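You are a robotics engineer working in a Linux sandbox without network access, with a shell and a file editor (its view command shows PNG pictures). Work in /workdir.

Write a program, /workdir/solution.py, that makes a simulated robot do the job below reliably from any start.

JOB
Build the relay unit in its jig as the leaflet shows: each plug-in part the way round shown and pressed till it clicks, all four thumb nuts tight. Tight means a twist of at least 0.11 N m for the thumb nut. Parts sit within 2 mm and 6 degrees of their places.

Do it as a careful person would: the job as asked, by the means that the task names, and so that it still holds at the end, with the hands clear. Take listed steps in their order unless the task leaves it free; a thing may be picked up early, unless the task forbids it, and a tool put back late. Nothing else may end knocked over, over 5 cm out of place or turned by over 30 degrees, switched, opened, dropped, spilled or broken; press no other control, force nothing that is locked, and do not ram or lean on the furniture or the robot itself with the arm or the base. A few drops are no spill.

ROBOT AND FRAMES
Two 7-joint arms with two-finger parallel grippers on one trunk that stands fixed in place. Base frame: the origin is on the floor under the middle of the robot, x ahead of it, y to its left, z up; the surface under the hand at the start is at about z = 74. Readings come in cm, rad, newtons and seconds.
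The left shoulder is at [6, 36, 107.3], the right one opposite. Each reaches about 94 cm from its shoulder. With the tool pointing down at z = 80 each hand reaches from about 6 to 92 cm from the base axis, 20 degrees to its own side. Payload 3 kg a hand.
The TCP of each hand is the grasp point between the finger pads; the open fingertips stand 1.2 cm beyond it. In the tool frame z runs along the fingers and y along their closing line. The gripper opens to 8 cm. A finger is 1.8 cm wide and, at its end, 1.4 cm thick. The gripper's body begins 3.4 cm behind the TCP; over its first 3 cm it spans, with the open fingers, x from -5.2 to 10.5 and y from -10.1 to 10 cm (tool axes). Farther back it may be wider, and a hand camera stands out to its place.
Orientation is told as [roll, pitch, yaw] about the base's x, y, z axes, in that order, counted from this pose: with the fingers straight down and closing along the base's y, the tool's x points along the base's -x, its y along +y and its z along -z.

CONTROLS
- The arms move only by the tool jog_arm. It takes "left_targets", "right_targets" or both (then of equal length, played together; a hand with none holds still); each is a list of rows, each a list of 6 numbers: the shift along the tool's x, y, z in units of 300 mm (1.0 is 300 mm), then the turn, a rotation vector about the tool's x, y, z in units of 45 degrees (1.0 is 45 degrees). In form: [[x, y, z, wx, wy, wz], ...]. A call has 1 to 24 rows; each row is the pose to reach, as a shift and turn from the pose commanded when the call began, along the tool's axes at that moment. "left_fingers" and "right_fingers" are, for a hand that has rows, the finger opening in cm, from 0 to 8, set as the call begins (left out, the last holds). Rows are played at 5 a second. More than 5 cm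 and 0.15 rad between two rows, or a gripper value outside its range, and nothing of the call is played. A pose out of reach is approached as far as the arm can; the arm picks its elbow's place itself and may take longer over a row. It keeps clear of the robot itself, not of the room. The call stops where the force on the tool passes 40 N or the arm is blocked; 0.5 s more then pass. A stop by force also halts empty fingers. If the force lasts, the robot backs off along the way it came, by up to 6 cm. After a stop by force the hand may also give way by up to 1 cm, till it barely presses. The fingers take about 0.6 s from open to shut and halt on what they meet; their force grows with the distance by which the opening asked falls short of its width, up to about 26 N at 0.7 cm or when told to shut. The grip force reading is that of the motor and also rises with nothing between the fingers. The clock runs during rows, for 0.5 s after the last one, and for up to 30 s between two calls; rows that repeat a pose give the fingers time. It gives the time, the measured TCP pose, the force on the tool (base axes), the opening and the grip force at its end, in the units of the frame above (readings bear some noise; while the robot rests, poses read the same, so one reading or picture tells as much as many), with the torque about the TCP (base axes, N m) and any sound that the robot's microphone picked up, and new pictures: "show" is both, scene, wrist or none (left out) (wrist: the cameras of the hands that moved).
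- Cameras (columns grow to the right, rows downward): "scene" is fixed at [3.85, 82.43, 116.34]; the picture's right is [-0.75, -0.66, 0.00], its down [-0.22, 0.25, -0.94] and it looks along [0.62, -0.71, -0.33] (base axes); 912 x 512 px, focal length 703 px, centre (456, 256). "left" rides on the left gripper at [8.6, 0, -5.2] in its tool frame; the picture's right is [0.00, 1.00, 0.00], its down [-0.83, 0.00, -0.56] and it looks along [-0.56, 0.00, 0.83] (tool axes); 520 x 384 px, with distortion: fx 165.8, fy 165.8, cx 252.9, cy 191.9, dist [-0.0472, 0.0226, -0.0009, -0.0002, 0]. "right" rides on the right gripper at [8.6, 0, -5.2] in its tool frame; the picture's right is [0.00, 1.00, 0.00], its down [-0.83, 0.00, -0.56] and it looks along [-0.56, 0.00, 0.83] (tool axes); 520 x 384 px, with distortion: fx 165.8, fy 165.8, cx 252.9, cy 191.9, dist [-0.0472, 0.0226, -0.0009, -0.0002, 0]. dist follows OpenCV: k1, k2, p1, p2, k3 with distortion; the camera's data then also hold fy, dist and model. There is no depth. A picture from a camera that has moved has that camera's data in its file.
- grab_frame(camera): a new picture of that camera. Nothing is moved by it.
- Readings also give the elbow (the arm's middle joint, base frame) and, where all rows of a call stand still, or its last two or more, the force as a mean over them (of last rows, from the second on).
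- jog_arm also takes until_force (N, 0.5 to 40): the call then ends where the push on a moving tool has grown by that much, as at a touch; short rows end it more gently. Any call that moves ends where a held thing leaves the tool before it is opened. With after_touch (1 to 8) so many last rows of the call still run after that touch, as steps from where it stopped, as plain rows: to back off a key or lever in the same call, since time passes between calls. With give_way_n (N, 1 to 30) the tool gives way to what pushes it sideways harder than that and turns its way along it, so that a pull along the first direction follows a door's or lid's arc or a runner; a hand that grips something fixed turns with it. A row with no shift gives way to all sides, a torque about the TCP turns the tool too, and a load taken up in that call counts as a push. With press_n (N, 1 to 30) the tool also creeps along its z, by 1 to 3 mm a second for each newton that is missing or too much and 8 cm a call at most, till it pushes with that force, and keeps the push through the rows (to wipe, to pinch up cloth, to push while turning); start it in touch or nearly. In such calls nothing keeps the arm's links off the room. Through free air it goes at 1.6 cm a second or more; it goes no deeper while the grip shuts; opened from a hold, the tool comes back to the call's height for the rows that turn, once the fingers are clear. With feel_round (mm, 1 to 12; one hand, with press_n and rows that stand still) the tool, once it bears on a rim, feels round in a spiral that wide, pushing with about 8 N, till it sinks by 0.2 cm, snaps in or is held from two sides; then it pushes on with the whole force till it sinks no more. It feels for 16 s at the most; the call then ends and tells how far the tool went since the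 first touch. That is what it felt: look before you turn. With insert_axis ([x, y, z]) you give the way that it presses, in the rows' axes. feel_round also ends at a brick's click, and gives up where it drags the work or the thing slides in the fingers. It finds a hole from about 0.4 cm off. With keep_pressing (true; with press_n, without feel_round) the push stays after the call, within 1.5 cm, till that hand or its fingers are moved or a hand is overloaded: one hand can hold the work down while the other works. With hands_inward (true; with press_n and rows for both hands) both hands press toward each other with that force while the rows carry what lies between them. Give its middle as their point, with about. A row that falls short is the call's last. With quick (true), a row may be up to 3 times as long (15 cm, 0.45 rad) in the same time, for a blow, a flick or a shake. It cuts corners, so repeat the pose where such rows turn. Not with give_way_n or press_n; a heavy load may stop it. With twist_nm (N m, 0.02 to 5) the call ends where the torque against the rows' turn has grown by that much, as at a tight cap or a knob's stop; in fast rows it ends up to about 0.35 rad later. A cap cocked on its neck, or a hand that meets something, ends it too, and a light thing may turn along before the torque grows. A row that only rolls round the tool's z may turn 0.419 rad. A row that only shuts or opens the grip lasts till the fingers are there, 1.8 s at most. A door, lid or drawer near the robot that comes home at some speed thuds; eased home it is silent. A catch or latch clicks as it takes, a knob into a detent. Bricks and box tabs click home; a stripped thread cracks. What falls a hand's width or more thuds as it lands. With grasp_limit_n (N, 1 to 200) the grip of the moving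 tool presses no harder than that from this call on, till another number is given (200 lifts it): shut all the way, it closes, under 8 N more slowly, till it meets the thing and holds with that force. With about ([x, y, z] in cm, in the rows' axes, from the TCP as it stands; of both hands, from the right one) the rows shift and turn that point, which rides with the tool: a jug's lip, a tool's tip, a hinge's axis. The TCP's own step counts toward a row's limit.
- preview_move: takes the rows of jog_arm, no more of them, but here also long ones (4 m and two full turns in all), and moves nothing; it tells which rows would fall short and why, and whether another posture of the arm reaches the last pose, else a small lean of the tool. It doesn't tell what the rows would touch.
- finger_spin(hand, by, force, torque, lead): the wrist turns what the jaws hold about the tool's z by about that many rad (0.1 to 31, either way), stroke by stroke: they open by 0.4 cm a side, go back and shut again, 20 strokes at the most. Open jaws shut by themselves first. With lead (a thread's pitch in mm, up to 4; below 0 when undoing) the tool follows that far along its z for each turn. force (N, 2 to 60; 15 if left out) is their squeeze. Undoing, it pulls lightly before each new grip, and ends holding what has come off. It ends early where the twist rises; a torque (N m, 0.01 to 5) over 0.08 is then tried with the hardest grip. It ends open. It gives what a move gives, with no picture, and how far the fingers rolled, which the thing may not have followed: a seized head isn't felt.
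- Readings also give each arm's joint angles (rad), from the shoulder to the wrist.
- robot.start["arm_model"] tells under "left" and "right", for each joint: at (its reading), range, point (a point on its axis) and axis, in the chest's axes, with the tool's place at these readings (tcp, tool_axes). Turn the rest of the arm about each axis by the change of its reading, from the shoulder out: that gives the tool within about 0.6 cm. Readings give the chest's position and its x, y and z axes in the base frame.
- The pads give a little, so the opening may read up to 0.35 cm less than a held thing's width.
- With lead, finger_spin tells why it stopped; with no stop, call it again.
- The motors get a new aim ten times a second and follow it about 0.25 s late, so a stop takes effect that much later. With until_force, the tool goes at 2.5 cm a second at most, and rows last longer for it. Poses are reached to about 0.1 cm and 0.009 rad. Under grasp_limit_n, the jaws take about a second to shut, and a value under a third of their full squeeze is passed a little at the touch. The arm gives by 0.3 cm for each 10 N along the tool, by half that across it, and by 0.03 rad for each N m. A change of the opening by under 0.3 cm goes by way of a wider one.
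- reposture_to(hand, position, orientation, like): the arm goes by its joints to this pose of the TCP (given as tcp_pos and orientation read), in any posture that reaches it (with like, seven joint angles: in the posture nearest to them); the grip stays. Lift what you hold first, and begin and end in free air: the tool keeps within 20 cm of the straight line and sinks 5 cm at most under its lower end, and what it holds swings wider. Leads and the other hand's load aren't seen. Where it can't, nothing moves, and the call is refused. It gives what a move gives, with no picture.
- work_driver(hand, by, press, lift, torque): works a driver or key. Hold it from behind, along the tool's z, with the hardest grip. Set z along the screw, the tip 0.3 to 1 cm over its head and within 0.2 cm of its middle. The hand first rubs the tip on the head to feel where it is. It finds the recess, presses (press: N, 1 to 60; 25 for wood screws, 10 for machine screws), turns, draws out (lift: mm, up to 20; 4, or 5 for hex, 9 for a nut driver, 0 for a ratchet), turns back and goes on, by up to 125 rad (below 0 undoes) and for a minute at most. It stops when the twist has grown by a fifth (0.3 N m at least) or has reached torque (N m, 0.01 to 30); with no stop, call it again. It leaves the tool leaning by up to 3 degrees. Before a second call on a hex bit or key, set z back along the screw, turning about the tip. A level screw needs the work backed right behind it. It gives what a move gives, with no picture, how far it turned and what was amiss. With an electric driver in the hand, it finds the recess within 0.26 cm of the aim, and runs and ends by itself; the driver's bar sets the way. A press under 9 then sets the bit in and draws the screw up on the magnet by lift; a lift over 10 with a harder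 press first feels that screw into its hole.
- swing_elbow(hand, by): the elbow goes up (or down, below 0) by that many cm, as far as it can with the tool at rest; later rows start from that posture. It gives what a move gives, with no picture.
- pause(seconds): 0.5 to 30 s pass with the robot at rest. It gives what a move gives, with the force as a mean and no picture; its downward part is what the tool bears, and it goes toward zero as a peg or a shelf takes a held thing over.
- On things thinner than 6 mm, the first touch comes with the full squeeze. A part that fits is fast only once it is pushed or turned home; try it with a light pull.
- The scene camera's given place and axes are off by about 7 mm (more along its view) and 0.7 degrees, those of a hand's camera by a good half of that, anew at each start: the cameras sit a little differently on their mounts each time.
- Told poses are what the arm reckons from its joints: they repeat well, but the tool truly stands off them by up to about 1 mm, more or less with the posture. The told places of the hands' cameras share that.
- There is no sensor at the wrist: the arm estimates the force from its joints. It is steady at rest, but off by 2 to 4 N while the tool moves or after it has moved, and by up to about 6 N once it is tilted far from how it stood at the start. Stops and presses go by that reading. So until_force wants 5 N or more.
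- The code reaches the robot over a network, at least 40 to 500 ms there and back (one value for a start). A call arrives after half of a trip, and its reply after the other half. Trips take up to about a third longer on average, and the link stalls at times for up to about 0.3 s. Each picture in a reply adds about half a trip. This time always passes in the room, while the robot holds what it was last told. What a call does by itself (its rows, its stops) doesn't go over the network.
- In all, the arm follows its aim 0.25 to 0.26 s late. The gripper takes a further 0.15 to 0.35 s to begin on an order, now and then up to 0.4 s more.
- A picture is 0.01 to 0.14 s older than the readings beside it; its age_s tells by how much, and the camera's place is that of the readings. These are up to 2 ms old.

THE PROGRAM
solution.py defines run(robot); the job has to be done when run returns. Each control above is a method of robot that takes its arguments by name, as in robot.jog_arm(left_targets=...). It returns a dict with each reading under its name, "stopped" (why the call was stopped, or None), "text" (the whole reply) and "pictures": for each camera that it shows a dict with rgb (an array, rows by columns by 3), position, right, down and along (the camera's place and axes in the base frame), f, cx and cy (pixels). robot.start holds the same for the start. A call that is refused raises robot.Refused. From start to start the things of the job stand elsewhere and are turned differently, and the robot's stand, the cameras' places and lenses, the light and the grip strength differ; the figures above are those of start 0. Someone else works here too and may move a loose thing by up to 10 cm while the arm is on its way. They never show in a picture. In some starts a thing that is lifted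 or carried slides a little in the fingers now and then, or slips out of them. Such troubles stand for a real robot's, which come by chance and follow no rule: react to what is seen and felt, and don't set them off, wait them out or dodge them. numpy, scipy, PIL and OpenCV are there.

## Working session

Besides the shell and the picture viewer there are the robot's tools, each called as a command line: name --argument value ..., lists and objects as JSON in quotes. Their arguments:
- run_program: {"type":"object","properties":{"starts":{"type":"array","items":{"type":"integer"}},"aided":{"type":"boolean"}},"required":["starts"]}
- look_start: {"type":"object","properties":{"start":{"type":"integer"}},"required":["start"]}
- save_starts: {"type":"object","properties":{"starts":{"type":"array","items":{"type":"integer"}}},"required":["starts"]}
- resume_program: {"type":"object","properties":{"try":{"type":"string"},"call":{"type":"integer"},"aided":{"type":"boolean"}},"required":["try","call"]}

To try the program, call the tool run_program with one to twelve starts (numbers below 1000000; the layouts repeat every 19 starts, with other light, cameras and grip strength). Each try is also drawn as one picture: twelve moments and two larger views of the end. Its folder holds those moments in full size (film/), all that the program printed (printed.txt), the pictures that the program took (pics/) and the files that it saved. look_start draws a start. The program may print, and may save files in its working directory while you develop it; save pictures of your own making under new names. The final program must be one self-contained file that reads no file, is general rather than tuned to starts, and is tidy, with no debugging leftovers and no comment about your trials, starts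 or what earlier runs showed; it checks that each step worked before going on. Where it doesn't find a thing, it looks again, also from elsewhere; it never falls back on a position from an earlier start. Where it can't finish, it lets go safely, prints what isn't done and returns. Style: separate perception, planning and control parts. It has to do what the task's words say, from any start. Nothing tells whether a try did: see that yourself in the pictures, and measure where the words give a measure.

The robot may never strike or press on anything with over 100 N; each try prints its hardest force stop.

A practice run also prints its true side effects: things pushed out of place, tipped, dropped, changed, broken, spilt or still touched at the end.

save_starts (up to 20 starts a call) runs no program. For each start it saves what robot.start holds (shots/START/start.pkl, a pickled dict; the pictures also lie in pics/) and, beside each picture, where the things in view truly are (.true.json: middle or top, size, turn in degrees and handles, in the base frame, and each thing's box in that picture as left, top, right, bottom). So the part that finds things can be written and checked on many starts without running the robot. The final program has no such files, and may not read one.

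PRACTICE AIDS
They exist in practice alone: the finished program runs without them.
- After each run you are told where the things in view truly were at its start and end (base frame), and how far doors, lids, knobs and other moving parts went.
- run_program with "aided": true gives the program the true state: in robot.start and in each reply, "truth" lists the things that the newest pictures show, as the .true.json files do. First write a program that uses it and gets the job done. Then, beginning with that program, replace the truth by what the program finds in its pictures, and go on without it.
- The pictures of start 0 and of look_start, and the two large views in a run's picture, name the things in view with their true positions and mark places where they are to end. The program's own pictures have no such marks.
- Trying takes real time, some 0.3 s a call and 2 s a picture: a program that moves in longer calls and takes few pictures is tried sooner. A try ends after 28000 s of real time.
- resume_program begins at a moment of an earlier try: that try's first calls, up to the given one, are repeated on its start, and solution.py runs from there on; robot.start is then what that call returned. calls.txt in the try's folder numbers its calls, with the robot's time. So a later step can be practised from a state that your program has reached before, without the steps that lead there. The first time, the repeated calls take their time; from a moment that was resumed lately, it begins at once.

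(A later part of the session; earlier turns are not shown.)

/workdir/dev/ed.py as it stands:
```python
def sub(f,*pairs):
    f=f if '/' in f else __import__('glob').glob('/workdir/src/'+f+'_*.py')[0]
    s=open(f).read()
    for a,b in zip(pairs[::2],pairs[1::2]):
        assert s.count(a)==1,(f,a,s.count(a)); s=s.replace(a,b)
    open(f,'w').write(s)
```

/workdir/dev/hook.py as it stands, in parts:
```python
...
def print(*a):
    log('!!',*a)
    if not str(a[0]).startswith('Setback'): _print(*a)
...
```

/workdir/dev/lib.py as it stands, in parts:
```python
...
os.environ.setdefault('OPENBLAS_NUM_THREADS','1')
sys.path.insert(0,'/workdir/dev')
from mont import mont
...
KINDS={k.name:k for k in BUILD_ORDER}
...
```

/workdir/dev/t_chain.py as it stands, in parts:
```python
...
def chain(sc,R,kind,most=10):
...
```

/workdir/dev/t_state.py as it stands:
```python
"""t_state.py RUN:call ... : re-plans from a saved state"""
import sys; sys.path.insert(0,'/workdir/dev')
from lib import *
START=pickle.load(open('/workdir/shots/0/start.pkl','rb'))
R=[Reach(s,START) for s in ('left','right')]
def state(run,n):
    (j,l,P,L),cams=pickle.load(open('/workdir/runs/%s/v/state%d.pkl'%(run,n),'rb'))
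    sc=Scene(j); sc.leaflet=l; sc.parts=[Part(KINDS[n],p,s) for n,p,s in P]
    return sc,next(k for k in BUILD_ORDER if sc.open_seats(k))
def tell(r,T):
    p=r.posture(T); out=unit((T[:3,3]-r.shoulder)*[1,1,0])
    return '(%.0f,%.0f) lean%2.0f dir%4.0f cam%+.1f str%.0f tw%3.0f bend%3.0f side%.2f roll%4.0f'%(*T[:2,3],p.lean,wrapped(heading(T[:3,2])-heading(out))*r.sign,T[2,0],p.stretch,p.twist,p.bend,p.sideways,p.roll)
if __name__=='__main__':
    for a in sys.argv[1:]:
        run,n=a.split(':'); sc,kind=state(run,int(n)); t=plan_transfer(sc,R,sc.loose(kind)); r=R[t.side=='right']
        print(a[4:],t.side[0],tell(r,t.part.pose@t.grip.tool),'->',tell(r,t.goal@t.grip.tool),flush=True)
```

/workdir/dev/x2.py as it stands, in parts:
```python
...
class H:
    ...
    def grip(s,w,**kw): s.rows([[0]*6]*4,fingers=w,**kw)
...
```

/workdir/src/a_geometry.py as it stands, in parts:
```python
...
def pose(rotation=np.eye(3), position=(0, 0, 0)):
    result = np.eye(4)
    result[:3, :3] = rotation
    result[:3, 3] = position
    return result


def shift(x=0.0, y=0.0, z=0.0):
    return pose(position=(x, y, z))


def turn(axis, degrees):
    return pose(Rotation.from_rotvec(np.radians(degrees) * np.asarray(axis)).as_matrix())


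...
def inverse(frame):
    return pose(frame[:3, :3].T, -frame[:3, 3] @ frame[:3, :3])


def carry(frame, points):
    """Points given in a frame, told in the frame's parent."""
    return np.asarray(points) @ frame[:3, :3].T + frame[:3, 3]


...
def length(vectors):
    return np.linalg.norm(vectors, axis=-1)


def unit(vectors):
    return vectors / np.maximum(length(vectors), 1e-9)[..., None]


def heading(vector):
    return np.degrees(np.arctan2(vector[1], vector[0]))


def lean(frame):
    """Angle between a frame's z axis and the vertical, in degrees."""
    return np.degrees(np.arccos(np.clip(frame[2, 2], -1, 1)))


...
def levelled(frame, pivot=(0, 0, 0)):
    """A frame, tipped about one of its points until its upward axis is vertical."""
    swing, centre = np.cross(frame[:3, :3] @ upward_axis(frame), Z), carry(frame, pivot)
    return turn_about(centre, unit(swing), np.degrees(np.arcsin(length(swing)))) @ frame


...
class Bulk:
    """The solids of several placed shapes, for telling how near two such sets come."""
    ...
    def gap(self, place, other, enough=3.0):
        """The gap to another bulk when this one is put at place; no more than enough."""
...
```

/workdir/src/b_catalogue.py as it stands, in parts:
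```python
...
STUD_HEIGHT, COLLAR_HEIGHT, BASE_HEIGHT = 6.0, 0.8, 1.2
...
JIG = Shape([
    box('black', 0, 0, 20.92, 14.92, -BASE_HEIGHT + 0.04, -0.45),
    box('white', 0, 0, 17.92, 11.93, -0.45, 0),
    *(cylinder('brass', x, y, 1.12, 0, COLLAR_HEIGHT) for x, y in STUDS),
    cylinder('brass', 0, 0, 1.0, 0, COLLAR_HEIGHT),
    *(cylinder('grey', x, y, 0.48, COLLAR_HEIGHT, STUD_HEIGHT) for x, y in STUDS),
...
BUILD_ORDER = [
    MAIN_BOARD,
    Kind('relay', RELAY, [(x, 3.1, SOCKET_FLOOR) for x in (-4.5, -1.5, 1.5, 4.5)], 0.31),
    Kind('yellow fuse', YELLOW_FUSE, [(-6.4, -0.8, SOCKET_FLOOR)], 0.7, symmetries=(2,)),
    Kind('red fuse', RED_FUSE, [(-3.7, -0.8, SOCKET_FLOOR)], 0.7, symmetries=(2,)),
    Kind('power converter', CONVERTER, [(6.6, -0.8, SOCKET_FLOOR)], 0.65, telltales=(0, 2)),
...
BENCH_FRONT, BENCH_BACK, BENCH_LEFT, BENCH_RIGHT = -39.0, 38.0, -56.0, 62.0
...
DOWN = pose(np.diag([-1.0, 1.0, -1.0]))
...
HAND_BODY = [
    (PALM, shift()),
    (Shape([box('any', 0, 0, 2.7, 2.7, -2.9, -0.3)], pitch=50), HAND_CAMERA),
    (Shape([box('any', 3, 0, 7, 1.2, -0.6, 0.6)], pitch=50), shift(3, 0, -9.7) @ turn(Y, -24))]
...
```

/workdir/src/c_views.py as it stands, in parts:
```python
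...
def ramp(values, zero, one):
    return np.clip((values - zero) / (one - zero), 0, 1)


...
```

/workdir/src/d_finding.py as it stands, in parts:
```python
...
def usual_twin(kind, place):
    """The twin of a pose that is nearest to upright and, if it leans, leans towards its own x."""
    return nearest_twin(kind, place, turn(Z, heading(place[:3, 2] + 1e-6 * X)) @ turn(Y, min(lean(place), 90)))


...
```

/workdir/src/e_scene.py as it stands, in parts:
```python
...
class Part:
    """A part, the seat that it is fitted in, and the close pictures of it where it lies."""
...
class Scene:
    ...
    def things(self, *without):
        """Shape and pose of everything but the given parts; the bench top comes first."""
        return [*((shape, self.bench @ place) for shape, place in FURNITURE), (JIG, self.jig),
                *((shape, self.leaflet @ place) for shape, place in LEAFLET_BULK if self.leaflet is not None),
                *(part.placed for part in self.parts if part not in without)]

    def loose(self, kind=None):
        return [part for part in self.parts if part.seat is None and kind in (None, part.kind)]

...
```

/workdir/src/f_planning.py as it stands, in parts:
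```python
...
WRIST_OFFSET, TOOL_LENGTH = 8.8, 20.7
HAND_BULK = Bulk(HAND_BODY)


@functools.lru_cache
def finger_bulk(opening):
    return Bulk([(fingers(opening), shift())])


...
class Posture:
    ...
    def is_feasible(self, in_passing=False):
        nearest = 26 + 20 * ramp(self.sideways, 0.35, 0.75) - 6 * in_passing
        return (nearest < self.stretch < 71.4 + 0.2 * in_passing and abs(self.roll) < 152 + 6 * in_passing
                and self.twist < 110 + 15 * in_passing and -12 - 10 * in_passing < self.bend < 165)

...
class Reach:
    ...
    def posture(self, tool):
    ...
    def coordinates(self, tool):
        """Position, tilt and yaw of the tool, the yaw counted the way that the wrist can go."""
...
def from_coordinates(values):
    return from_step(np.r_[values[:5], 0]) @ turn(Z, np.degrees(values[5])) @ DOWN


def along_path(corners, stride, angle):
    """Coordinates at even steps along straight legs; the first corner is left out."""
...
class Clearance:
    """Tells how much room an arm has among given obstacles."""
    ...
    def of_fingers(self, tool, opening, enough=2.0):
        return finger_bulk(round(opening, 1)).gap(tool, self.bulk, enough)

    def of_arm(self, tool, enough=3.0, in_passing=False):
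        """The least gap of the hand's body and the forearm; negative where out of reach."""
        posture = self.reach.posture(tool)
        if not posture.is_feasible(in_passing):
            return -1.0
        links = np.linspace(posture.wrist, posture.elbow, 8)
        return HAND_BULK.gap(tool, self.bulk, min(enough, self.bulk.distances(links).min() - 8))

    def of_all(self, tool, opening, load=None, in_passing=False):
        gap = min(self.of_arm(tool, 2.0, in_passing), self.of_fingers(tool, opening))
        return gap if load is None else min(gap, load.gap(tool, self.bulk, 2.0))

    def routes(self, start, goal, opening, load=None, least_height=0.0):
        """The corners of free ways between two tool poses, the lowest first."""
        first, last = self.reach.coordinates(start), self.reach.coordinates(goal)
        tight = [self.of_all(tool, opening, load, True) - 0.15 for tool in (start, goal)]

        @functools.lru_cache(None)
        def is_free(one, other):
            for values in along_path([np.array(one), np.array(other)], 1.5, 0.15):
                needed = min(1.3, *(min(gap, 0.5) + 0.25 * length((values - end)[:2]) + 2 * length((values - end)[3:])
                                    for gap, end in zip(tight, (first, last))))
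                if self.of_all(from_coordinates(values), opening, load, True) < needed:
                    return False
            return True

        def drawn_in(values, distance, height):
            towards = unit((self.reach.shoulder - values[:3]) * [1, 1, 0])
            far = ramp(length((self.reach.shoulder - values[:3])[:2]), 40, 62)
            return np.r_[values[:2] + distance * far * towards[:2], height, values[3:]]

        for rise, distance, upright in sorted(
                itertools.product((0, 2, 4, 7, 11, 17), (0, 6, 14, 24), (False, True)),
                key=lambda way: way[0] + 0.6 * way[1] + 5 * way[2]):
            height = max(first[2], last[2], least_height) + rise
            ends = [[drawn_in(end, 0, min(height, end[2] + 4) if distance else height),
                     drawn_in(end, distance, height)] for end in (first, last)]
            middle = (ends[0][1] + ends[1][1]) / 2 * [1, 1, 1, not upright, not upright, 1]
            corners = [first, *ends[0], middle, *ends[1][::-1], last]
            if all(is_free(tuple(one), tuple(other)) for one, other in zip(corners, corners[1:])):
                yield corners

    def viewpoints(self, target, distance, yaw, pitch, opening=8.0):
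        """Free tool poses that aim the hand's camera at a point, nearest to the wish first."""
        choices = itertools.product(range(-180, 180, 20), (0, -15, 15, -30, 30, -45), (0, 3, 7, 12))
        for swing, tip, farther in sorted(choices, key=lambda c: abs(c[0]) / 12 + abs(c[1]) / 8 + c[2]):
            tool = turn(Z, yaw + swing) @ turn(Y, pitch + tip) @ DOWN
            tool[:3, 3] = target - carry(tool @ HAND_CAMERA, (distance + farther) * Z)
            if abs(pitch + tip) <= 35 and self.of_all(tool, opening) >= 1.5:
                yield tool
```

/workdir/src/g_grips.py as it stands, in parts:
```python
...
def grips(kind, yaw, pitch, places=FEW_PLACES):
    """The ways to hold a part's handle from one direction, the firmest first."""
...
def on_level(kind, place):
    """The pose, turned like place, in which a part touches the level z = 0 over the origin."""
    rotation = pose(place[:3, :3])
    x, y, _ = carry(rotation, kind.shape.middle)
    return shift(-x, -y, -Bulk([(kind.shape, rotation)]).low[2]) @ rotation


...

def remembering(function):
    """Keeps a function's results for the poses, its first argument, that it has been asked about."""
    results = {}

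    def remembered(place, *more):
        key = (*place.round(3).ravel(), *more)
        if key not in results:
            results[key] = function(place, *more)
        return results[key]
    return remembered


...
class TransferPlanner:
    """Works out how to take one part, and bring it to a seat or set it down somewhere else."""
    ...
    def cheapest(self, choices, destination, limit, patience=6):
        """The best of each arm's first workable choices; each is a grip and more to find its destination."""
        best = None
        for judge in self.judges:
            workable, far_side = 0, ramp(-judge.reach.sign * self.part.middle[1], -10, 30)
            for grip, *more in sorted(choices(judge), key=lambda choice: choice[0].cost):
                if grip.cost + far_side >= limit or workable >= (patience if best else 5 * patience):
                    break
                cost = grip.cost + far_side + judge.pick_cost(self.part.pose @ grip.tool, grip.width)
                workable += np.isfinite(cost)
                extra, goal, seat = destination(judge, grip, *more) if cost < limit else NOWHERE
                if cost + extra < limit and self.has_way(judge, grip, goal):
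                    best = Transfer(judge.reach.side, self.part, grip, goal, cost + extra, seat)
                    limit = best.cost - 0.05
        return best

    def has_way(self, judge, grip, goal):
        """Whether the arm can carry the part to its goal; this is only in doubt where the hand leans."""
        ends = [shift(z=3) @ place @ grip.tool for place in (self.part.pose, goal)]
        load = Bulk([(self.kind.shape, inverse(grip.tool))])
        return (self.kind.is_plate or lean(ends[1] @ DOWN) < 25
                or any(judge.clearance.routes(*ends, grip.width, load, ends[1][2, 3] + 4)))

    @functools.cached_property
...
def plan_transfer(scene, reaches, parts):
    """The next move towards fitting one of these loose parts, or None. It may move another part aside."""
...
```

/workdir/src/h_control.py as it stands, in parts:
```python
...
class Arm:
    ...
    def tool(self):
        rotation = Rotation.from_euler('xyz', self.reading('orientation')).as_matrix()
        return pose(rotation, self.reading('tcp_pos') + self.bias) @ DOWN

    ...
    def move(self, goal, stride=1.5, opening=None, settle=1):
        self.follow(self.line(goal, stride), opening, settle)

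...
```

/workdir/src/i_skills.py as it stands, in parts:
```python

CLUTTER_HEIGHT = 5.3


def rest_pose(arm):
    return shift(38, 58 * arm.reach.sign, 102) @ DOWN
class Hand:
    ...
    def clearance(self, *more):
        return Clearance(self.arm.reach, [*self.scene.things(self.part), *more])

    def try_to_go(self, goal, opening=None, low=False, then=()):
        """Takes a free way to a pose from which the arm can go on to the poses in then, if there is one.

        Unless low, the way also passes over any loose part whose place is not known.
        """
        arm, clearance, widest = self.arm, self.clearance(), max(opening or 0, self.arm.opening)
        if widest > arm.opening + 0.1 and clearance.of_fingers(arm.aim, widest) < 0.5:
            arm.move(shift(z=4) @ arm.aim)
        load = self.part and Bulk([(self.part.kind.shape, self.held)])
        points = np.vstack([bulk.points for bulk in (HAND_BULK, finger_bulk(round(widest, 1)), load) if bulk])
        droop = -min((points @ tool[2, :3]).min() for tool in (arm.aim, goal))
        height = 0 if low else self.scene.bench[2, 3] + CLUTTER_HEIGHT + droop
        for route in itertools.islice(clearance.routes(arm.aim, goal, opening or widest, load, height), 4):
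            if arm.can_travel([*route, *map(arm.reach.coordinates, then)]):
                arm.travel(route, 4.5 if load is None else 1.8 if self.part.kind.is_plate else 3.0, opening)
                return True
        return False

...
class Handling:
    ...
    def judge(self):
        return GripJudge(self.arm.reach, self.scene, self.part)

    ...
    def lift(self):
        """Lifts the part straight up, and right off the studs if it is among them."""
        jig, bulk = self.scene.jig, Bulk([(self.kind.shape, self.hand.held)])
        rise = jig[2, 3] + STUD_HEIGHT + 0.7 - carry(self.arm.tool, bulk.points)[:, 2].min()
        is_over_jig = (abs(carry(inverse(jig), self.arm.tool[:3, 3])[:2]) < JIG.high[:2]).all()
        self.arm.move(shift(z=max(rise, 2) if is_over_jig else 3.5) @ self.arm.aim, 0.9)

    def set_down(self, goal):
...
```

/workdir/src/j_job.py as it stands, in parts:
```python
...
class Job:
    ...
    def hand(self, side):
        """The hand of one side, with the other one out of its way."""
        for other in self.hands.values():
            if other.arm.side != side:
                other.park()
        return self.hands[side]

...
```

```bash
cd /workdir && cat > /tmp/e.py <<'E'
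import sys; sys.path.insert(0,'/workdir/dev')
from ed import sub
sub('f','''        def drawn_in(values, distance, height):
            towards = unit((self.reach.shoulder - values[:3]) * [1, 1, 0])
            far = ramp(length((self.reach.shoulder - values[:3])[:2]), 40, 62)
            return np.r_[values[:2] + distance * far * towards[:2], height, values[3:]]

        for rise, distance, upright in sorted(
                itertools.product((0, 2, 4, 7, 11, 17), (0, 6, 14, 24), (False, True)),
                key=lambda way: way[0] + 0.6 * way[1] + 5 * way[2]):
            height = max(first[2], last[2], least_height) + rise
            ends = [[drawn_in(end, 0, min(height, end[2] + 4) if distance else height),
                     drawn_in(end, distance, height)] for end in (first, last)]
            middle = (ends[0][1] + ends[1][1]) / 2 * [1, 1, 1, not upright, not upright, 1]
            corners = [first, *ends[0], middle, *ends[1][::-1], last]
''','''        def way_out(end, height, inwards, aside):
            """From a far end the hand may first draw aside, and then towards its shoulder as it rises."""
            towards, is_farthest = (self.reach.shoulder - end[:3])[:2], end[0] == max(first[0], last[0])
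            low, beside = min(height, end[2] + 4) if inwards or aside else height, end[:2] + (0, aside * is_farthest)
            return [end, np.r_[end[:2], low, end[3:]], np.r_[beside, low, end[3:]],
                    np.r_[beside + inwards * ramp(length(towards), 40, 62) * unit(towards), height, end[3:]]]

        for rise, inwards, aside, upright in sorted(
                itertools.product((0, 2, 4, 7, 11, 17), (0, 6, 14, 24), (0, 7, -7), (False, True)),
                key=lambda way: abs(np.array(way)) @ (1, 0.6, 2, 5)):
            height = max(first[2], last[2], least_height) + rise
            out, back = (way_out(end, height, inwards, aside) for end in (first, last))
            corners = [*out, (out[-1] + back[-1]) / 2 * [1, 1, 1, not upright, not upright, 1], *back[::-1]]
''')
sub('g','''self.has_way(judge, grip, goal):''','''self.has_way(judge, grip, goal, seat):''',
'''    def has_way(self, judge, grip, goal):
        """Whether the arm can carry the part to its goal; this is only in doubt where the hand leans."""
        ends = [shift(z=3) @ place @ grip.tool for place in (self.part.pose, goal)]
        load = Bulk([(self.kind.shape, inverse(grip.tool))])
        return (self.kind.is_plate or lean(ends[1] @ DOWN) < 25
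                or any(judge.clearance.routes(*ends, grip.width, load, ends[1][2, 3] + 4)))
''','''    def has_way(self, judge, grip, goal, seat):
        """Whether the arm can carry the part to its goal."""
        ends = [shift(z=rise) @ place @ grip.tool for rise, place in (
            (lift_for(self.scene, self.part), self.part.pose), (2.5 + self.kind.entry * bool(seat), goal))]
        load = Bulk([(self.kind.shape, inverse(grip.tool))])
        return any(judge.clearance.routes(*ends, grip.width, load, self.scene.bench[2, 3] + CLUTTER_HEIGHT))
''',
'''def remembering(function):''','''def lift_for(scene, part):
    """How far to lift a part when it is taken; one among the studs has to come right off them."""
    low = Bulk([part.placed]).low[2]
    is_over_jig = (abs(carry(inverse(scene.jig), part.middle)[:2]) < JIG.high[:2]).all()
    return max(scene.jig[2, 3] + STUD_HEIGHT + 0.7 - low, 2) if is_over_jig else 3.5


def remembering(function):''')
sub('f','''    def routes(self, start, goal, opening, load=None, least_height=0.0):
        """The corners of free ways between two tool poses, the lowest first."""
        first, last = self.reach.coordinates(start), self.reach.coordinates(goal)
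''','''    def routes(self, start, goal, opening, load=None, floor=0.0):
        """The corners of free ways between two tool poses that pass over a level, the lowest first."""
        first, last = self.reach.coordinates(start), self.reach.coordinates(goal)
        points = np.vstack([bulk.points for bulk in (HAND_BULK, finger_bulk(round(opening, 1)), load) if bulk])
        least_height = floor - min((points @ tool[2, :3]).min() for tool in (start, goal))
''','''HAND_BULK = Bulk(HAND_BODY)
''','''HAND_BULK = Bulk(HAND_BODY)
CLUTTER_HEIGHT = 5.3
''')
sub('i','''
CLUTTER_HEIGHT = 5.3

''','',
'''        points = np.vstack([bulk.points for bulk in (HAND_BULK, finger_bulk(round(widest, 1)), load) if bulk])
        droop = -min((points @ tool[2, :3]).min() for tool in (arm.aim, goal))
        height = 0 if low else self.scene.bench[2, 3] + CLUTTER_HEIGHT + droop
        for route in itertools.islice(clearance.routes(arm.aim, goal, opening or widest, load, height), 4):
''','''        floor = 0 if low else self.scene.bench[2, 3] + CLUTTER_HEIGHT
        for route in itertools.islice(clearance.routes(arm.aim, goal, opening or widest, load, floor), 4):
''',
'''        """Lifts the part straight up, and right off the studs if it is among them."""
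        jig, bulk = self.scene.jig, Bulk([(self.kind.shape, self.hand.held)])
        rise = jig[2, 3] + STUD_HEIGHT + 0.7 - carry(self.arm.tool, bulk.points)[:, 2].min()
        is_over_jig = (abs(carry(inverse(jig), self.arm.tool[:3, 3])[:2]) < JIG.high[:2]).all()
        self.arm.move(shift(z=max(rise, 2) if is_over_jig else 3.5) @ self.arm.aim, 0.9)
''','''        self.part.pose = self.arm.tool @ self.hand.held
        self.arm.move(shift(z=lift_for(self.scene, self.part)) @ self.arm.aim, 0.9)
''')
E
python3 /tmp/e.py; head -12 src/i_skills.py; cat dev/lib.py | head -50; cat dev/mk.py
```

```text
def rest_pose(arm):
    return shift(38, 58 * arm.reach.sign, 102) @ DOWN


class Hand:
    """An arm and its camera at work in the scene, keeping clear of what is in it."""

    def __init__(self, camera, scene):
        self.arm, self.camera, self.scene = camera.arm, camera, scene
        self.part, self.held = None, None
import sys,glob,pickle,json,time,os
os.environ.setdefault('OPENBLAS_NUM_THREADS','1')
sys.path.insert(0,'/workdir/dev')
from mont import mont
for _f in sorted(glob.glob('/workdir/src/*.py')): exec(compile(open(_f).read(),_f,'exec'))
np.set_printoptions(precision=3,suppress=True,linewidth=170)
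def overlay(view,items,zoom=4,pad=12,others=(),size=None):
    px=np.vstack([view.project(carry(p,s.corners)) for s,p in items])
    lo=np.clip(px.min(0)-pad,0,view.size-8).astype(int); hi=np.maximum(np.clip(px.max(0)+pad,0,view.size).astype(int),lo+8)
    if size: zoom=size/max(hi-lo)
    im=cv2.resize(view.raw[lo[1]:hi[1],lo[0]:hi[0]],None,fx=zoom,fy=zoom,interpolation=cv2.INTER_CUBIC)
    for s,p in items:
        e=visible_edges(view,s,p,others)
        if e is None: continue
        for q in e[1]:
            c=((q-lo+.5)*zoom-.5); cv2.circle(im,(int(c[0]*8),int(c[1]*8)),5,(255,0,255),-1,cv2.LINE_AA,3)
    return im[::-1,::-1].copy()
def shape_fit(groups,make,par,free,mounts,iters=(4,3,2,1.5,1.5),fit_mount=False,vsd=(.05,.1),verbose=True,psd=[2,2,2,.3,.3,.3]):
    """groups: list of [views,pose]; joint fit of poses, per-view error, shape parameters, mounts"""
    par=dict(par); cams=sorted(mounts); V=[(g,v) for g in range(len(groups)) for v in groups[g][0]]
    dv=np.zeros((len(V),6)); n=6*len(groups)+6*len(cams)+6*len(V)+len(free); o1=6*len(groups); o2=o1+6*len(cams); o3=o2+6*len(V)
    for reach in iters:
        sh=make(par); alt=[make(dict(par,**{k:par[k]+1e-2})) for k in free]; J=[];O=[];W=[]
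        for i,(g,v) in enumerate(V):
            key=getattr(v,'key',v.side)
            v.pose=v.told@mounts[key]@from_step(dv[i]); P=groups[g][1]
            m=match_edges(v,sh,P,reach)
            if m is None: continue
            j=np.zeros((len(m.points),n)); j[:,6*g:6*g+6]=leverage(m,P); c=cams.index(key)
            j[:,o1+6*c:o1+6*c+6]=j[:,o2+6*i:o2+6*i+6]=-leverage(m,v.pose)
            loc=carry(inverse(P),m.points); u=(loc-sh.centres[m.solids])/sh.halves[m.solids]
            for k,a in enumerate(alt): j[:,o3+k]=(((a.centres[m.solids]+u*a.halves[m.solids]-loc)/1e-2)*(m.slopes@P[:3,:3])).sum(1)
            J.append(j);O.append(m.offsets);W.append(m.weights)
        J=np.vstack(J);O=np.concatenate(O);W=np.concatenate(W)
        sd=np.r_[list(psd)*len(groups),([.4]*3+[.01]*3 if fit_mount else [1e-6]*6)*len(cams),([vsd[0]]*3+[np.radians(vsd[1])]*3)*len(V),[.3]*len(free)]
        pull=np.zeros(n); pull[o2:o3]=-dv.ravel()
        st,inf=robust_solve(J,O,W,np.diag(sd**-2.),pull,.5*reach)
        for g in range(len(groups)): groups[g][1]=groups[g][1]@from_step(st[6*g:6*g+6])
        for c,k in enumerate(cams): mounts[k]=mounts[k]@from_step(st[o1+6*c:o1+6*c+6])
        dv+=st[o2:o3].reshape(-1,6)
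        for k,f in enumerate(free): par[f]+=st[o3+k]
    e=np.sqrt(np.diag(np.linalg.inv(inf)))
    if verbose: print('res %.3f'%(1.48*np.median(abs(O-J@st)[W>.2])),' '.join('%s=%.3f(%.0f)'%(f,par[f],1000*e[o3+k]) for k,f in enumerate(free)))
    return par,dv
def survey(k):
    return pickle.load(open(sorted(glob.glob('/workdir/runs/01[0-2]_start%d/shots.pkl'%k))[-1],'rb'))
LAYOUTS=sorted(int(p.split('start')[1].split('/')[0]) for p in glob.glob('/workdir/runs/01[0-2]_start*/shots.pkl'))
def survey_views(k,cal=True):
    d=survey(k); out=[]; jigs={}; furn=[(s,d['bench']@p) for s,p in FURNITURE[1:]]+[(JIG,d['bench']@shift(z=1.2))]
    C=pickle.load(open('/tmp/cal.pkl','rb')) if cal else None
"""usage: mk.py [until=KIND] [state=runs/X:call] [extra=file]"""
import sys,glob,base64
c=dict(a.split('=') for a in sys.argv[1:])
if 'state' in c:
    r,n=c['state'].split(':'); c['call']=int(n); c['state']=base64.b64encode(open('/workdir/runs/%s/v/state%s.pkl'%(r,n),'rb').read()).decode()
s=''.join(open(f).read() for f in sorted(glob.glob('/workdir/src/*.py')))+'\nCONFIG=%r\n'%c+open('/workdir/dev/hook.py').read()+(open(c['extra']).read() if 'extra' in c else '')
compile(s,'solution.py','exec'); open('/workdir/solution.py','w').write(s)
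```

```bash
cd /workdir && grep -n "CLUTTER_HEIGHT\|lift_for" src/*.py && cat dev/hook.py && python3 dev/t_state.py 019_start31:113
```

```text
src/f_planning.py:10:CLUTTER_HEIGHT = 5.3
src/g_grips.py:119:def lift_for(scene, part):
src/g_grips.py:204:            (lift_for(self.scene, self.part), self.part.pose), (2.5 + self.kind.entry * bool(seat), goal))]
src/g_grips.py:206:        return any(judge.clearance.routes(*ends, grip.width, load, self.scene.bench[2, 3] + CLUTTER_HEIGHT))
src/i_skills.py:26:        floor = 0 if low else self.scene.bench[2, 3] + CLUTTER_HEIGHT
src/i_skills.py:59:        clutter = BENCH_TOP, self.scene.bench @ shift(z=CLUTTER_HEIGHT - 1)
src/i_skills.py:201:        self.arm.move(shift(z=lift_for(self.scene, self.part)) @ self.arm.aim, 0.9)


# ---- development hooks
import pickle, time, os, traceback, base64
LOG=open('log.txt','w'); T00=time.time(); STATE=dict(n=0,views=0,t=0)
def log(*a): LOG.write(' '.join(map(str,a))+'\n'); LOG.flush()
_print=print
def print(*a):
    log('!!',*a)
    if not str(a[0]).startswith('Setback'): _print(*a)
np.set_printoptions(precision=2,suppress=True,linewidth=200)
def deg(s): return np.r_[s[:3],np.degrees(s[3:])].round(2)
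def wrap(owner,name,after=None,before=None):
    f=owner[name] if isinstance(owner,dict) else getattr(owner,name)
    def g(*a,**k):
        pre=before(*a,**k) if before else None
        r=f(*a,**k)
        if after: after(r,pre,*a,**k)
        return r
    g.__name__=name
    owner.__setitem__(name,g) if isinstance(owner,dict) else setattr(owner,name,g)
class Cap(BaseException): pass
def _call(r,pre,link,control,**k):
    STATE['n']+=1
    if time.time()-T00>float(CONFIG.get('cap',2400)): raise Cap()
    if r.get('truth'): STATE['truth']=r['truth']
    if control=='preview_move' and 'short' in r['text']: log('   #%d preview'%STATE['n'],r['text'][r['text'].find('('):][:110],link.readings[('left' if 'left_targets' in k else 'right')+'_joint angles'])
    if control in('grab_frame','preview_move'): return
    s=k.get('hand') or ('left' if 'left_targets' in k else 'right'); STATE['t']=r.get('time_s')
    log('   #%d t%.0f %s %s'%(STATE['n'],r.get('time_s',0),control[:6],s[0]),len(k.get(s+'_targets',())),{a:(round(b,2) if isinstance(b,float) else b) for a,b in k.items() if 'targets' not in a and a not in('hand','insert_axis')} or '',r.get(s+'_tcp_pos'),'F',r.get(s+'_force'),'Mz',r.get(s+'_moment',[0]*3)[2],'w',r.get(s+'_gripper_width'),r.get(s+'_finger_force'),r['stopped'] or '',r.get('heard',''),r.get('fingers rolled',''),*[l for l in r['text'].splitlines() if 'felt' in l or 'reach' in l or 'touch' in l])
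wrap(Link,'call',_call)
os.makedirs('v',exist_ok=True)
def scene_state(sc): return sc and (sc.jig,sc.leaflet,[(p.kind.name,p.pose,p.seat) for p in sc.parts],[(k.name,p) for k,p in sc.lost])
def _look(v,pre,cam,scene=None):
    v.id=STATE['views']; STATE['views']+=1
    pickle.dump((dict(v.__dict__),scene_state(scene),STATE.get('truth')),open('v/%03d.pkl'%v.id,'wb'))
wrap(Camera,'look',_look)
def _adv(job,kind):
    pickle.dump((scene_state(job.scene),{s:(c.mount,c.offsets,c.gains,c.arm.bias,c.arm.aim) for s,c in job.cameras.items()}),open('v/state%d.pkl'%STATE['n'],'wb'))
    log('== %s after call %d, t %.0f real %.0f'%(kind.name,STATE['n'],STATE['t'],time.time()-T00))
wrap(Job,'advance',None,_adv)
def _plan(t,t0,sc,R,parts):
    log('  PLAN',*(('NONE',[(p.middle,round(lean(p.pose))) for p in parts]) if t is None else (t.side,t.part.kind.name,t.part.middle,'lean %.0f'%lean(t.part.pose),'->',t.seat[:2] if t.seat else ('STAGE',t.goal[:2,3],round(lean(t.goal))),'cost %.1f depth %.2f w %.2f'%(t.cost,t.grip.depth,t.grip.width),'tilts',[round(180-lean(q@t.grip.tool)) for q in (t.part.pose,t.goal)])),'%.0fs'%(time.time()-t0))
wrap(globals(),'plan_transfer',_plan,lambda *a:time.time())
def _rec(s,pre,views,kind,spot,anchor,others,hints=()):
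    if len(hints): log('  confirm v',[v.id for v in views],'q%.2f s%.2f'%(s.quality,s.support),deg(step_between(hints[0],s.pose)),carry(s.pose,kind.shape.middle),'lean %.0f'%lean(s.pose),'mark %.2f'%mark_contrast(views,kind,s.pose,others))
wrap(globals(),'recognise',_rec)
wrap(globals(),'fit_in_hand',lambda f,pre,v,kind,held,*a:log('  inhand v%d s%.2f'%(v.id,f.support),deg(step_between(shift(),f.pose@inverse(held))),'origin moved',(f.pose-held)[:3,3]))
wrap(Scene,'seat_pose',lambda P,pre,sc,views,part,seat:log('  seat',deg(step_between(sc.jig@shift(*seat),P))))
wrap(Scene,'discover',lambda r,pre,sc,views,around=None:log('  discover',[v.id for v in views],[(p.kind.name,p.middle.round(1).tolist(),round(lean(p.pose))) for p in sc.parts[pre:]],'missing',[k.name for k in BUILD_ORDER if sc.missing(k)]),lambda sc,*a:len(sc.parts))
def _seated(r,pre,sc,views,part,e=None):
    if r and e: return
    f=fit_pose(views,*part.placed,(5,3,2,1.5),stiffness_of(.15,2),sc.things(part)); log('  SEATED',r,[v.id for v in views],'s%.2f'%f.support,deg(step_between(part.pose,f.pose)))
wrap(Scene,'shows',_seated)
wrap(Handling,'start_nut',lambda r,pre,h,goal,target:log('  nut on',r,'at',deg(step_between(goal,h.arm.tool@h.hand.held))))
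wrap(Handling,'press_home',lambda r,pre,h,goal,target:log('  home',r,'at',deg(step_between(goal,h.arm.tool@h.hand.held))))
wrap(globals(),'calibrate',lambda r,pre,*a:log('  cal',deg(step_between(shift(),r[0])),deg(step_between(shift(),r[1]))))
if CONFIG.get('drop'):
    RNG=np.random.default_rng(int(time.time()*1e6)%2**31); _go=Hand.try_to_go; _follow=Arm.follow
    def try_to_go(hand,*a,**k):
        p=hand.part; STATE['drop']=p and (not p.kind.is_plate or CONFIG.get('plates')) and getattr(p.kind,'drops',0)<(1+(len(p.kind.seats)>2)+(p.kind is THUMB_NUT)) and RNG.random()<float(CONFIG['drop'])/(1 if p.kind is THUMB_NUT else len(p.kind.seats)**.7) and p
        try: return _go(hand,*a,**k)
        finally: STATE['drop']=None
    def follow(arm,poses,opening=None,settle=1):
        p=STATE.pop('drop',None)
        if not p or len(poses)<6: return _follow(arm,poses,opening,settle)
        k=RNG.integers(1,len(poses)-2); p.kind.drops=getattr(p.kind,'drops',0)+1
        _follow(arm,poses[:k],None,0); log('  DROP',p.kind.name,'at',carry(poses[k+1],np.zeros(3)))
        arm.play(poses[k:k+6],arm.opening+.8); arm.set_fingers(0)
        t=arm.link.call('grab_frame',camera='scene').get('truth') or []
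        log('  TRUTH',[(q['centre'],q['tilt']) for q in t if p.kind.name in q['name']])
        raise Setback('test drop')
    Hand.try_to_go=try_to_go; Arm.follow=follow
if CONFIG.get('nospin'):
    def _spin(arm,angle):
        arm.link.call('finger_spin',hand=arm.side,by=4,force=15,torque=NUT_TORQUE,lead=THREAD_LEAD); arm.aim=arm.tool; return True
    Arm.spin=_spin; _cs=Handling.check_seated
    Handling.check_seated=lambda h,goal,seat:h.scene.mark_fitted(h.part,seat) if h.kind is THUMB_NUT else _cs(h,goal,seat)
_run=run
def run(robot):
    try:
        if CONFIG.get('until'): 
            f=Job.fit_all; names=[k.name for k in BUILD_ORDER]
            Job.fit_all=lambda job,kind:f(job,kind) if names.index(kind.name)<=names.index(CONFIG['until']) else None
        if CONFIG.get('state'):
            def survey(job):
                (j,l,P,L),cams=pickle.loads(base64.b64decode(CONFIG['state'])); K={k.name:k for k in BUILD_ORDER}
                sc=job.scene=Scene(j); sc.leaflet=l; sc.parts=[Part(K[n],p,s) for n,p,s in P]; sc.lost=[(K[q[0]],q[1] if len(q)==2 else q[1][:3,3]) for q in L]; STATE['n']=CONFIG['call']
                for s,c in job.cameras.items(): c.mount,c.offsets,c.gains,c.arm.bias,c.arm.aim=cams[s]
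                job.hands={s:Hand(c,sc) for s,c in job.cameras.items()}
            Job.survey=survey
        _run(robot)
    except Cap: print('dev: time cap')
    except Exception:
        log(traceback.format_exc()); raise
    log('END real %.0f'%(time.time()-T00))Traceback (most recent call last):
  File "/workdir/dev/t_state.py", line 15, in <module>
    run,n=a.split(':'); sc,kind=state(run,int(n)); t=plan_transfer(sc,R,sc.loose(kind)); r=R[t.side=='right']
                                                                                             ^^^^^^
AttributeError: 'NoneType' object has no attribute 'side'
```

```bash
cd /workdir && cat > /tmp/t1.py <<'E'
import sys; sys.path.insert(0,'/workdir/dev')
from t_state import *
sc,kind=state('019_start31',113)
p=sc.loose(kind)[0]
hw=TransferPlanner.has_way; TransferPlanner.has_way=lambda *a:True
t=plan_transfer(sc,R,sc.loose(kind)); r=R[t.side=='right']
cl=Clearance(r,sc.things(p)); load=Bulk([(kind.shape,inverse(t.grip.tool))])
a=shift(z=3.5)@p.pose@t.grip.tool; b=shift(z=2.5)@t.goal@t.grip.tool
print([cl.of_all(T,2.4,load,True) for T in (a,b)])
c0,c1=r.coordinates(a),r.coordinates(b)
for h in (84,88):
  cs=[c0,np.r_[c0[:2],h,c0[3:]],np.r_[c0[:2]+(0,7),h,c0[3:]],np.r_[c0[:2]+(-13,10),h,c0[3:]],np.r_[c1[:2],h,c1[3:]],c1]
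  for v in along_path(cs,1.5,.15):
    T=from_coordinates(v); g=(cl.of_arm(T,2,True),cl.of_fingers(T,2.4),load.gap(T,cl.bulk,2))
    if min(g)<1.3: print(v.round(1),np.round(g,2),tell(r,T))
E
python3 /tmp/t1.py
```

```text
[1.2505593299865723, 2.0]
[87.3 11.2 81.6 -0.6 -0.3  2. ] [2.   2.   1.25] (87,11) lean36 dir -48 cam+0.6 str70 tw 41 bend 42 side0.46 roll 148
[87.3 11.2 82.8 -0.6 -0.3  2. ] [2.   2.   1.25] (87,11) lean36 dir -48 cam+0.6 str70 tw 41 bend 43 side0.46 roll 148
[87.3 11.2 84.  -0.6 -0.3  2. ] [2.   2.   0.99] (87,11) lean36 dir -48 cam+0.6 str70 tw 41 bend 43 side0.46 roll 149
[87.3 12.6 84.  -0.6 -0.3  2. ] [2.   2.   1.25] (87,13) lean36 dir -48 cam+0.6 str70 tw 41 bend 43 side0.46 roll 147
[87.3 14.  84.  -0.6 -0.3  2. ] [2.   2.   1.25] (87,14) lean36 dir -49 cam+0.6 str69 tw 42 bend 43 side0.47 roll 145
[87.3 15.4 84.  -0.6 -0.3  2. ] [2.   2.   1.25] (87,15) lean36 dir -50 cam+0.6 str69 tw 42 bend 44 side0.48 roll 144
[87.3 16.8 84.  -0.6 -0.3  2. ] [2.   2.   1.25] (87,17) lean36 dir -51 cam+0.6 str69 tw 43 bend 44 side0.48 roll 142
[87.3 18.2 84.  -0.6 -0.3  2. ] [2.   2.   1.25] (87,18) lean36 dir -52 cam+0.6 str69 tw 44 bend 44 side0.49 roll 141
[65.4 21.8 84.  -0.4 -0.1  1.5] [2.   2.   0.67] (65,22) lean22 dir -62 cam+0.4 str50 tw 32 bend 29 side0.35 roll 116
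[63.9 21.9 84.  -0.3 -0.1  1.4] [2.   2.   0.46] (64,22) lean20 dir -65 cam+0.3 str49 tw 29 bend 30 side0.32 roll 113
[62.4 21.9 84.  -0.3 -0.   1.3] [2.  2.  0.8] (62,22) lean18 dir -69 cam+0.3 str48 tw 27 bend 30 side0.30 roll 110
[61.  22.  84.  -0.3 -0.   1.2] [2.   2.   0.93] (61,22) lean16 dir -74 cam+0.3 str47 tw 24 bend 31 side0.27 roll 107
[59.5 22.1 84.  -0.3  0.   1.1] [2.   2.   0.94] (59,22) lean15 dir -80 cam+0.2 str46 tw 21 bend 31 side0.25 roll 104
[58.  22.2 84.  -0.2  0.   1. ] [2.   2.   0.91] (58,22) lean13 dir -88 cam+0.2 str45 tw 19 bend 32 side0.22 roll 101
[56.5 22.3 84.  -0.2  0.1  0.9] [2.   2.   0.86] (57,22) lean12 dir -97 cam+0.2 str45 tw 17 bend 33 side0.20 roll  98
[55.1 22.4 84.  -0.2  0.1  0.8] [2.   2.   0.85] (55,22) lean11 dir-109 cam+0.2 str44 tw 15 bend 34 side0.18 roll  95
[87.3 11.2 81.7 -0.6 -0.3  2. ] [2.   2.   1.25] (87,11) lean36 dir -48 cam+0.6 str70 tw 41 bend 42 side0.46 roll 148
[87.3 11.2 82.9 -0.6 -0.3  2. ] [2.   2.   1.25] (87,11) lean36 dir -48 cam+0.6 str70 tw 41 bend 43 side0.46 roll 148
[87.3 11.2 84.2 -0.6 -0.3  2. ] [2.  2.  0.9] (87,11) lean36 dir -48 cam+0.6 str70 tw 41 bend 43 side0.46 roll 149
[87.3 11.2 85.5 -0.6 -0.3  2. ] [2.   2.   0.34] (87,11) lean36 dir -48 cam+0.6 str70 tw 40 bend 44 side0.46 roll 149
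[87.3 11.2 86.7 -0.6 -0.3  2. ] [ 2.    2.   -0.11] (87,11) lean36 dir -48 cam+0.6 str70 tw 40 bend 44 side0.46 roll 149
[87.3 11.2 88.  -0.6 -0.3  2. ] [ 2.   2.  -0.1] (87,11) lean36 dir -48 cam+0.6 str70 tw 40 bend 45 side0.46 roll 149
[87.3 12.6 88.  -0.6 -0.3  2. ] [2.  2.  1.1] (87,13) lean36 dir -48 cam+0.6 str69 tw 41 bend 45 side0.46 roll 147
[87.3 14.  88.  -0.6 -0.3  2. ] [2.   2.   1.25] (87,14) lean36 dir -49 cam+0.6 str69 tw 41 bend 45 side0.47 roll 146
[87.3 15.4 88.  -0.6 -0.3  2. ] [2.   2.   1.25] (87,15) lean36 dir -50 cam+0.6 str69 tw 42 bend 45 side0.48 roll 144
[87.3 16.8 88.  -0.6 -0.3  2. ] [2.   2.   1.25] (87,17) lean36 dir -51 cam+0.6 str69 tw 42 bend 46 side0.48 roll 143
[87.3 18.2 88.  -0.6 -0.3  2. ] [2.   2.   1.25] (87,18) lean36 dir -52 cam+0.6 str69 tw 43 bend 46 side0.49 roll 142
```

```bash
cd /workdir && cat > /tmp/e.py <<'E'
import sys; sys.path.insert(0,'/workdir/dev')
from ed import sub
s=open('/workdir/src/f_planning.py').read()
a=s.index('    def routes('); b=s.index('    def viewpoints(')
s=s[:a]+'''    def routes(self, start, goal, opening, load=None, floor=0.0):
        """The corners of free ways between two tool poses that pass over a level, the plainest first."""
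        ends = [self.reach.coordinates(tool) for tool in (start, goal)]
        tight = [min(self.of_all(tool, opening, load, True) - 0.15, 0.5) for tool in (start, goal)]
        points = np.vstack([bulk.points for bulk in (HAND_BULK, finger_bulk(round(opening, 1)), load) if bulk])
        lowest = max(max(tool[2, 3], floor - (points @ tool[2, :3]).min()) for tool in (start, goal))

        @functools.lru_cache(None)
        def is_free(one, other, margin):
            """Near an end that is tight itself, less than the margin will do."""
            for values in along_path([np.array(one), np.array(other)], 1.5, 0.15):
                needed = min(margin, *(gap + 0.25 * length((values - end)[:2]) + 2 * length((values - end)[3:])
                                       for gap, end in zip(tight, ends)))
                if self.of_all(from_coordinates(values), opening, load, True) < needed:
                    return False
            return True

        def way_out(end, height, inwards, aside):
            """From a far end the hand may first draw aside, and then towards its shoulder as it rises."""
            towards = (self.reach.shoulder - end[:3])[:2]
            low = min(height, end[2] + 4) if inwards or aside else height
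            beside = end[:2] + np.array([-0.4 * abs(aside), aside]) * (end[0] == max(ends[0][0], ends[1][0]))
            return [end, np.r_[end[:2], low, end[3:]], np.r_[beside, low, end[3:]],
                    np.r_[beside + inwards * ramp(length(towards), 40, 62) * unit(towards), height, end[3:]]]

        ways = sorted(itertools.product((0, 2, 4, 7, 11, 17), (0, 6, 14, 24), (0, 7, -7), (False, True)),
                      key=lambda way: np.abs(way) @ (1, 0.6, 2, 5))
        for margin, (rise, inwards, aside, upright) in itertools.product((1.3, 0.7), ways):
            out, back = (way_out(end, lowest + rise, inwards, aside) for end in ends)
            corners = [*out, (out[-1] + back[-1]) / 2 * [1, 1, 1, not upright, not upright, 1], *back[::-1]]
            legs = [(tuple(one), tuple(other)) for one, other in zip(corners, corners[1:])]
            if all(is_free(*leg, margin) for leg in sorted(legs, key=lambda leg: length(np.subtract(*leg)))):
                yield corners

'''+s[b:]
open('/workdir/src/f_planning.py','w').write(s)
E
python3 /tmp/e.py; time python3 dev/t_state.py 019_start31:113
cat > dev/t_moved.py <<'E'
"""usage: t_moved.py SEED N [kindword] : a part of a real layout is moved by up to 10 cm; prints the unusual chains"""
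import sys; sys.path.insert(0,'/workdir/dev')
from t_chain import *
rng=np.random.default_rng(int(sys.argv[1])); n=0
kinds=[k for k in BUILD_ORDER if not sys.argv[3:] or any(w in k.name for w in sys.argv[3:])]
for it in range(int(sys.argv[2])):
    kind=kinds[it%len(kinds)]; k=rng.choice([0,1,2,3,4,5,6,8,9,11,12,13,14,15,17]); sc,R=load(k)
    for each in BUILD_ORDER:
        L=sorted(sc.loose(each),key=lambda p:p.middle[0]+rng.normal()*10)
        for p,s in list(zip(L,each.seats))[:len(each.seats)-(each is kind)]: p.seat,p.pose=s,sc.jig@shift(*s)
        if each is kind: break
    if not sc.loose(kind): continue
    p=sc.loose(kind)[0]; B=Bulk(sc.things(p)[1:]); b=Bulk([(kind.shape,shift())]); P0=p.pose; m=p.middle
    for _ in range(300):
        a=rng.uniform(0,6.283); d=rng.uniform(4,10)
        p.pose=usual_twin(kind,shift(m[0]+d*np.cos(a),m[1]+d*np.sin(a),sc.bench[2,3])@on_level(kind,turn(Z,rng.uniform(-40,40))@levelled(P0)))
        if b.gap(p.pose,B)>0.3 and carry(inverse(sc.bench),p.middle)[1]>BENCH_FRONT+1: break
    else: continue
    t0=time.time(); x,y,_=carry(inverse(sc.bench),p.middle); g=b.gap(p.pose,B,9); l=lean(p.pose)
    pickle.dump((k,kind.name,[(q.kind.name,q.pose,q.seat) for q in sc.parts]),open('/tmp/mv%s_%d.pkl'%(sys.argv[1],it),'wb'))
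    out=chain(sc,R,kind); n+=1
    if '|' in out or 'NONE' in out or time.time()-t0>8: print('#%d %2d %-9s lean%d (%.0f,%.0f) gap%.1f:'%(it,k,kind.name.split()[-1],l,x,y,g),out,flush=True)
print(n,'cases')
E
(timeout 560 python3 dev/t_moved.py 1 120 board cover > /tmp/m1.txt 2>&1 &) ; timeout 560 python3 dev/t_moved.py 2 160 relay fuse conv card plug spacer nut > /tmp/m2.txt 2>&1; cat /tmp/m1.txt /tmp/m2.txt | cut -c1-170
```

```text
start31:113 l (87,11) lean36 dir -48 cam+0.6 str71 tw 41 bend 42 side0.46 roll 148 -> (33,24) lean36 dir 175 cam+0.6 str36 tw  3 bend 49 side0.04 roll  44
#0  8 board     lean0 (-18,28) gap2.7: L0l c6.6 d0.90 36/36 1s | Sr c1.4 d1.50 0/0 0s
#16 12 board     lean0 (-17,29) gap0.6: L0l c8.8 d1.50 32/32R 2s | Sr c1.9 d1.50 0/0 0s
#22  8 board     lean0 (-19,31) gap1.6: NONE 2s
#32  8 board     lean0 (-28,28) gap2.5: L0l c4.6 d1.20 30/30 1s | Sr c1.4 d1.50 0/0 0s
#38  4 board     lean0 (-37,27) gap2.0: L0l c4.0 d1.20 24/24 1s | Sl c1.3 d1.50 0/0 0s
#76 13 board     lean0 (-38,26) gap1.6: L0l c14.7 d1.10 48/48R 2s | Sr c1.4 d1.50 0/0 0s
#78 13 board     lean0 (-35,26) gap2.2: NONE 2s
#102 12 board     lean0 (-16,29) gap0.4: L0l c8.9 d1.50 48/48R 2s | Sr c1.8 d1.50 0/0 0s
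#106  4 board     lean0 (-34,28) gap1.3: L0l c4.9 d1.20 36/36 2s | Sr c1.3 d1.50 0/0 0s
#112  8 board     lean0 (-19,27) gap1.9: L0l c6.0 d0.90 36/36 1s | Sr c1.4 d1.50 0/0 0s
73 cases
#15 15 nut       lean0 (14,-1) gap0.4: L0r c3.9 d0.90 6/6 2s | Sr c1.9 d0.90 0/0 1s
#18 15 fuse      lean0 (2,13) gap2.5: L0r c7.7 d0.40 18/18 5s | Sr c1.4 d1.50 0/0 0s
#25  9 fuse      lean90 (-24,9) gap0.7: L90l c4.9 d0.55 0/0R 3s | L0l c12.8 d0.40 30/60 1s | Sr c1.2 d1.50 0/0 0s
#34 11 fuse      lean0 (-12,15) gap2.0: L0l c2.4 d1.50 6/6 2s | Sr c1.5 d1.50 0/0 0s
#42 13 fuse      lean90 (-19,-20) gap4.0: L90l c4.5 d0.55 0/0R 5s | L0l c12.6 d0.40 30/60 1s | Sl c1.4 d1.50 0/0 0s
#63  3 nut       lean0 (5,13) gap3.3: L0r c3.3 d0.75 6/6 3s | Sl c1.9 d0.90 0/0 1s
#79  1 nut       lean0 (8,9) gap0.4: L0r c2.8 d0.75 12/12 3s | Sr c1.9 d0.90 0/0 1s
#80  2 relay     lean0 (-26,29) gap8.0: L0l c7.1 d1.20 18/18 4s | Sr c1.6 d1.50 0/0 0s
#85 12 plug      lean90 (-13,-9) gap1.2: L90l c3.1 d1.10 0/0R 4s | L0r c7.9 d0.65 33/57 1s | Sl c3.2 d0.75 0/0 1s
#95 17 nut       lean0 (3,11) gap2.9: L0r c3.6 d0.90 6/6 3s | Sl c1.9 d0.90 0/0 1s
#109 12 plug      lean90 (-12,9) gap0.9: L0l c7.1 d0.65 33/57 1s | Sl c3.1 d0.60 0/0 1s
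#114  3 fuse      lean0 (-12,-7) gap0.7: L0r c2.6 d1.50 0/0 2s | Sl c1.6 d1.50 0/0 0s
#120  9 relay     lean0 (-30,31) gap6.3: L0l c5.1 d1.50 30/30 1s | Sl c1.5 d1.50 0/0 0s
#146 11 fuse      lean0 (7,14) gap0.4: L0r c5.4 d1.10 8/8R 8s | Sr c1.5 d1.50 0/0 0s
#147 11 converter lean0 (-10,15) gap0.7: L0l c6.0 d1.20 42/42 4s | Sl c1.3 d1.50 0/0 0s
#153  9 fuse      lean90 (-34,10) gap0.6: L90l c6.3 d0.55 0/0R 3s | L0l c12.8 d0.40 30/60 1s | Sr c1.2 d1.50 0/0 0s
160 cases
real	0m1.695s
user	0m1.640s
sys	0m0.044s
```

```bash
cd /workdir && cat > /tmp/t2.py <<'E'
import sys; sys.path.insert(0,'/workdir/dev')
from t_chain import *
from t_state import tell
for it in sys.argv[1:]:
    k,name,P=pickle.load(open('/tmp/mv%s.pkl'%it,'rb')); sc,R=load(k); sc.parts=[Part(KINDS[n],p,s) for n,p,s in P]; kind=KINDS[name]; p=sc.loose(kind)[0]
    print(it,p.middle.round(1),heading(p.pose[:,0]).round(),'from shoulder',length((p.middle-R[0].shoulder)[:2]).round(1),'orig',load(k)[0].loose(kind)[0].middle.round(1))
    for yaw in (0,90,180,270):
        for pitch in (0,18,36,54,-18,-36,-54):
            g=grips(kind,yaw,pitch)
            if g:
                T=p.pose@g[0].tool
                if R[0].posture(T).stretch<73: print('  ',yaw,pitch,tell(R[0],T),R[0].posture(T).is_feasible())
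    hw=TransferPlanner.has_way; TransferPlanner.has_way=lambda *a:True
    print(chain(sc,R,kind)); TransferPlanner.has_way=hw
E
python3 /tmp/t2.py 1_22 1_78; grep -h "no longer where" -B3 runs/01[6-9]*/log.txt | grep -c confirm
```

```text
1_22 [96.6 18.5 75.5] 90.0 from shoulder 92.3 orig [92.8 23.1 75.5]
NONE 2s
1_78 [96.7 34.4 75.5] 109.0 from shoulder 90.7 orig [90.  34.8 76.2]
   90 54 (95,34) lean54 dir  20 cam+0.8 str72 tw 38 bend 14 side0.29 roll -88 False
   270 -54 (95,34) lean54 dir  20 cam-0.8 str72 tw 38 bend 14 side0.29 roll  92 False
NONE 2s
43
```

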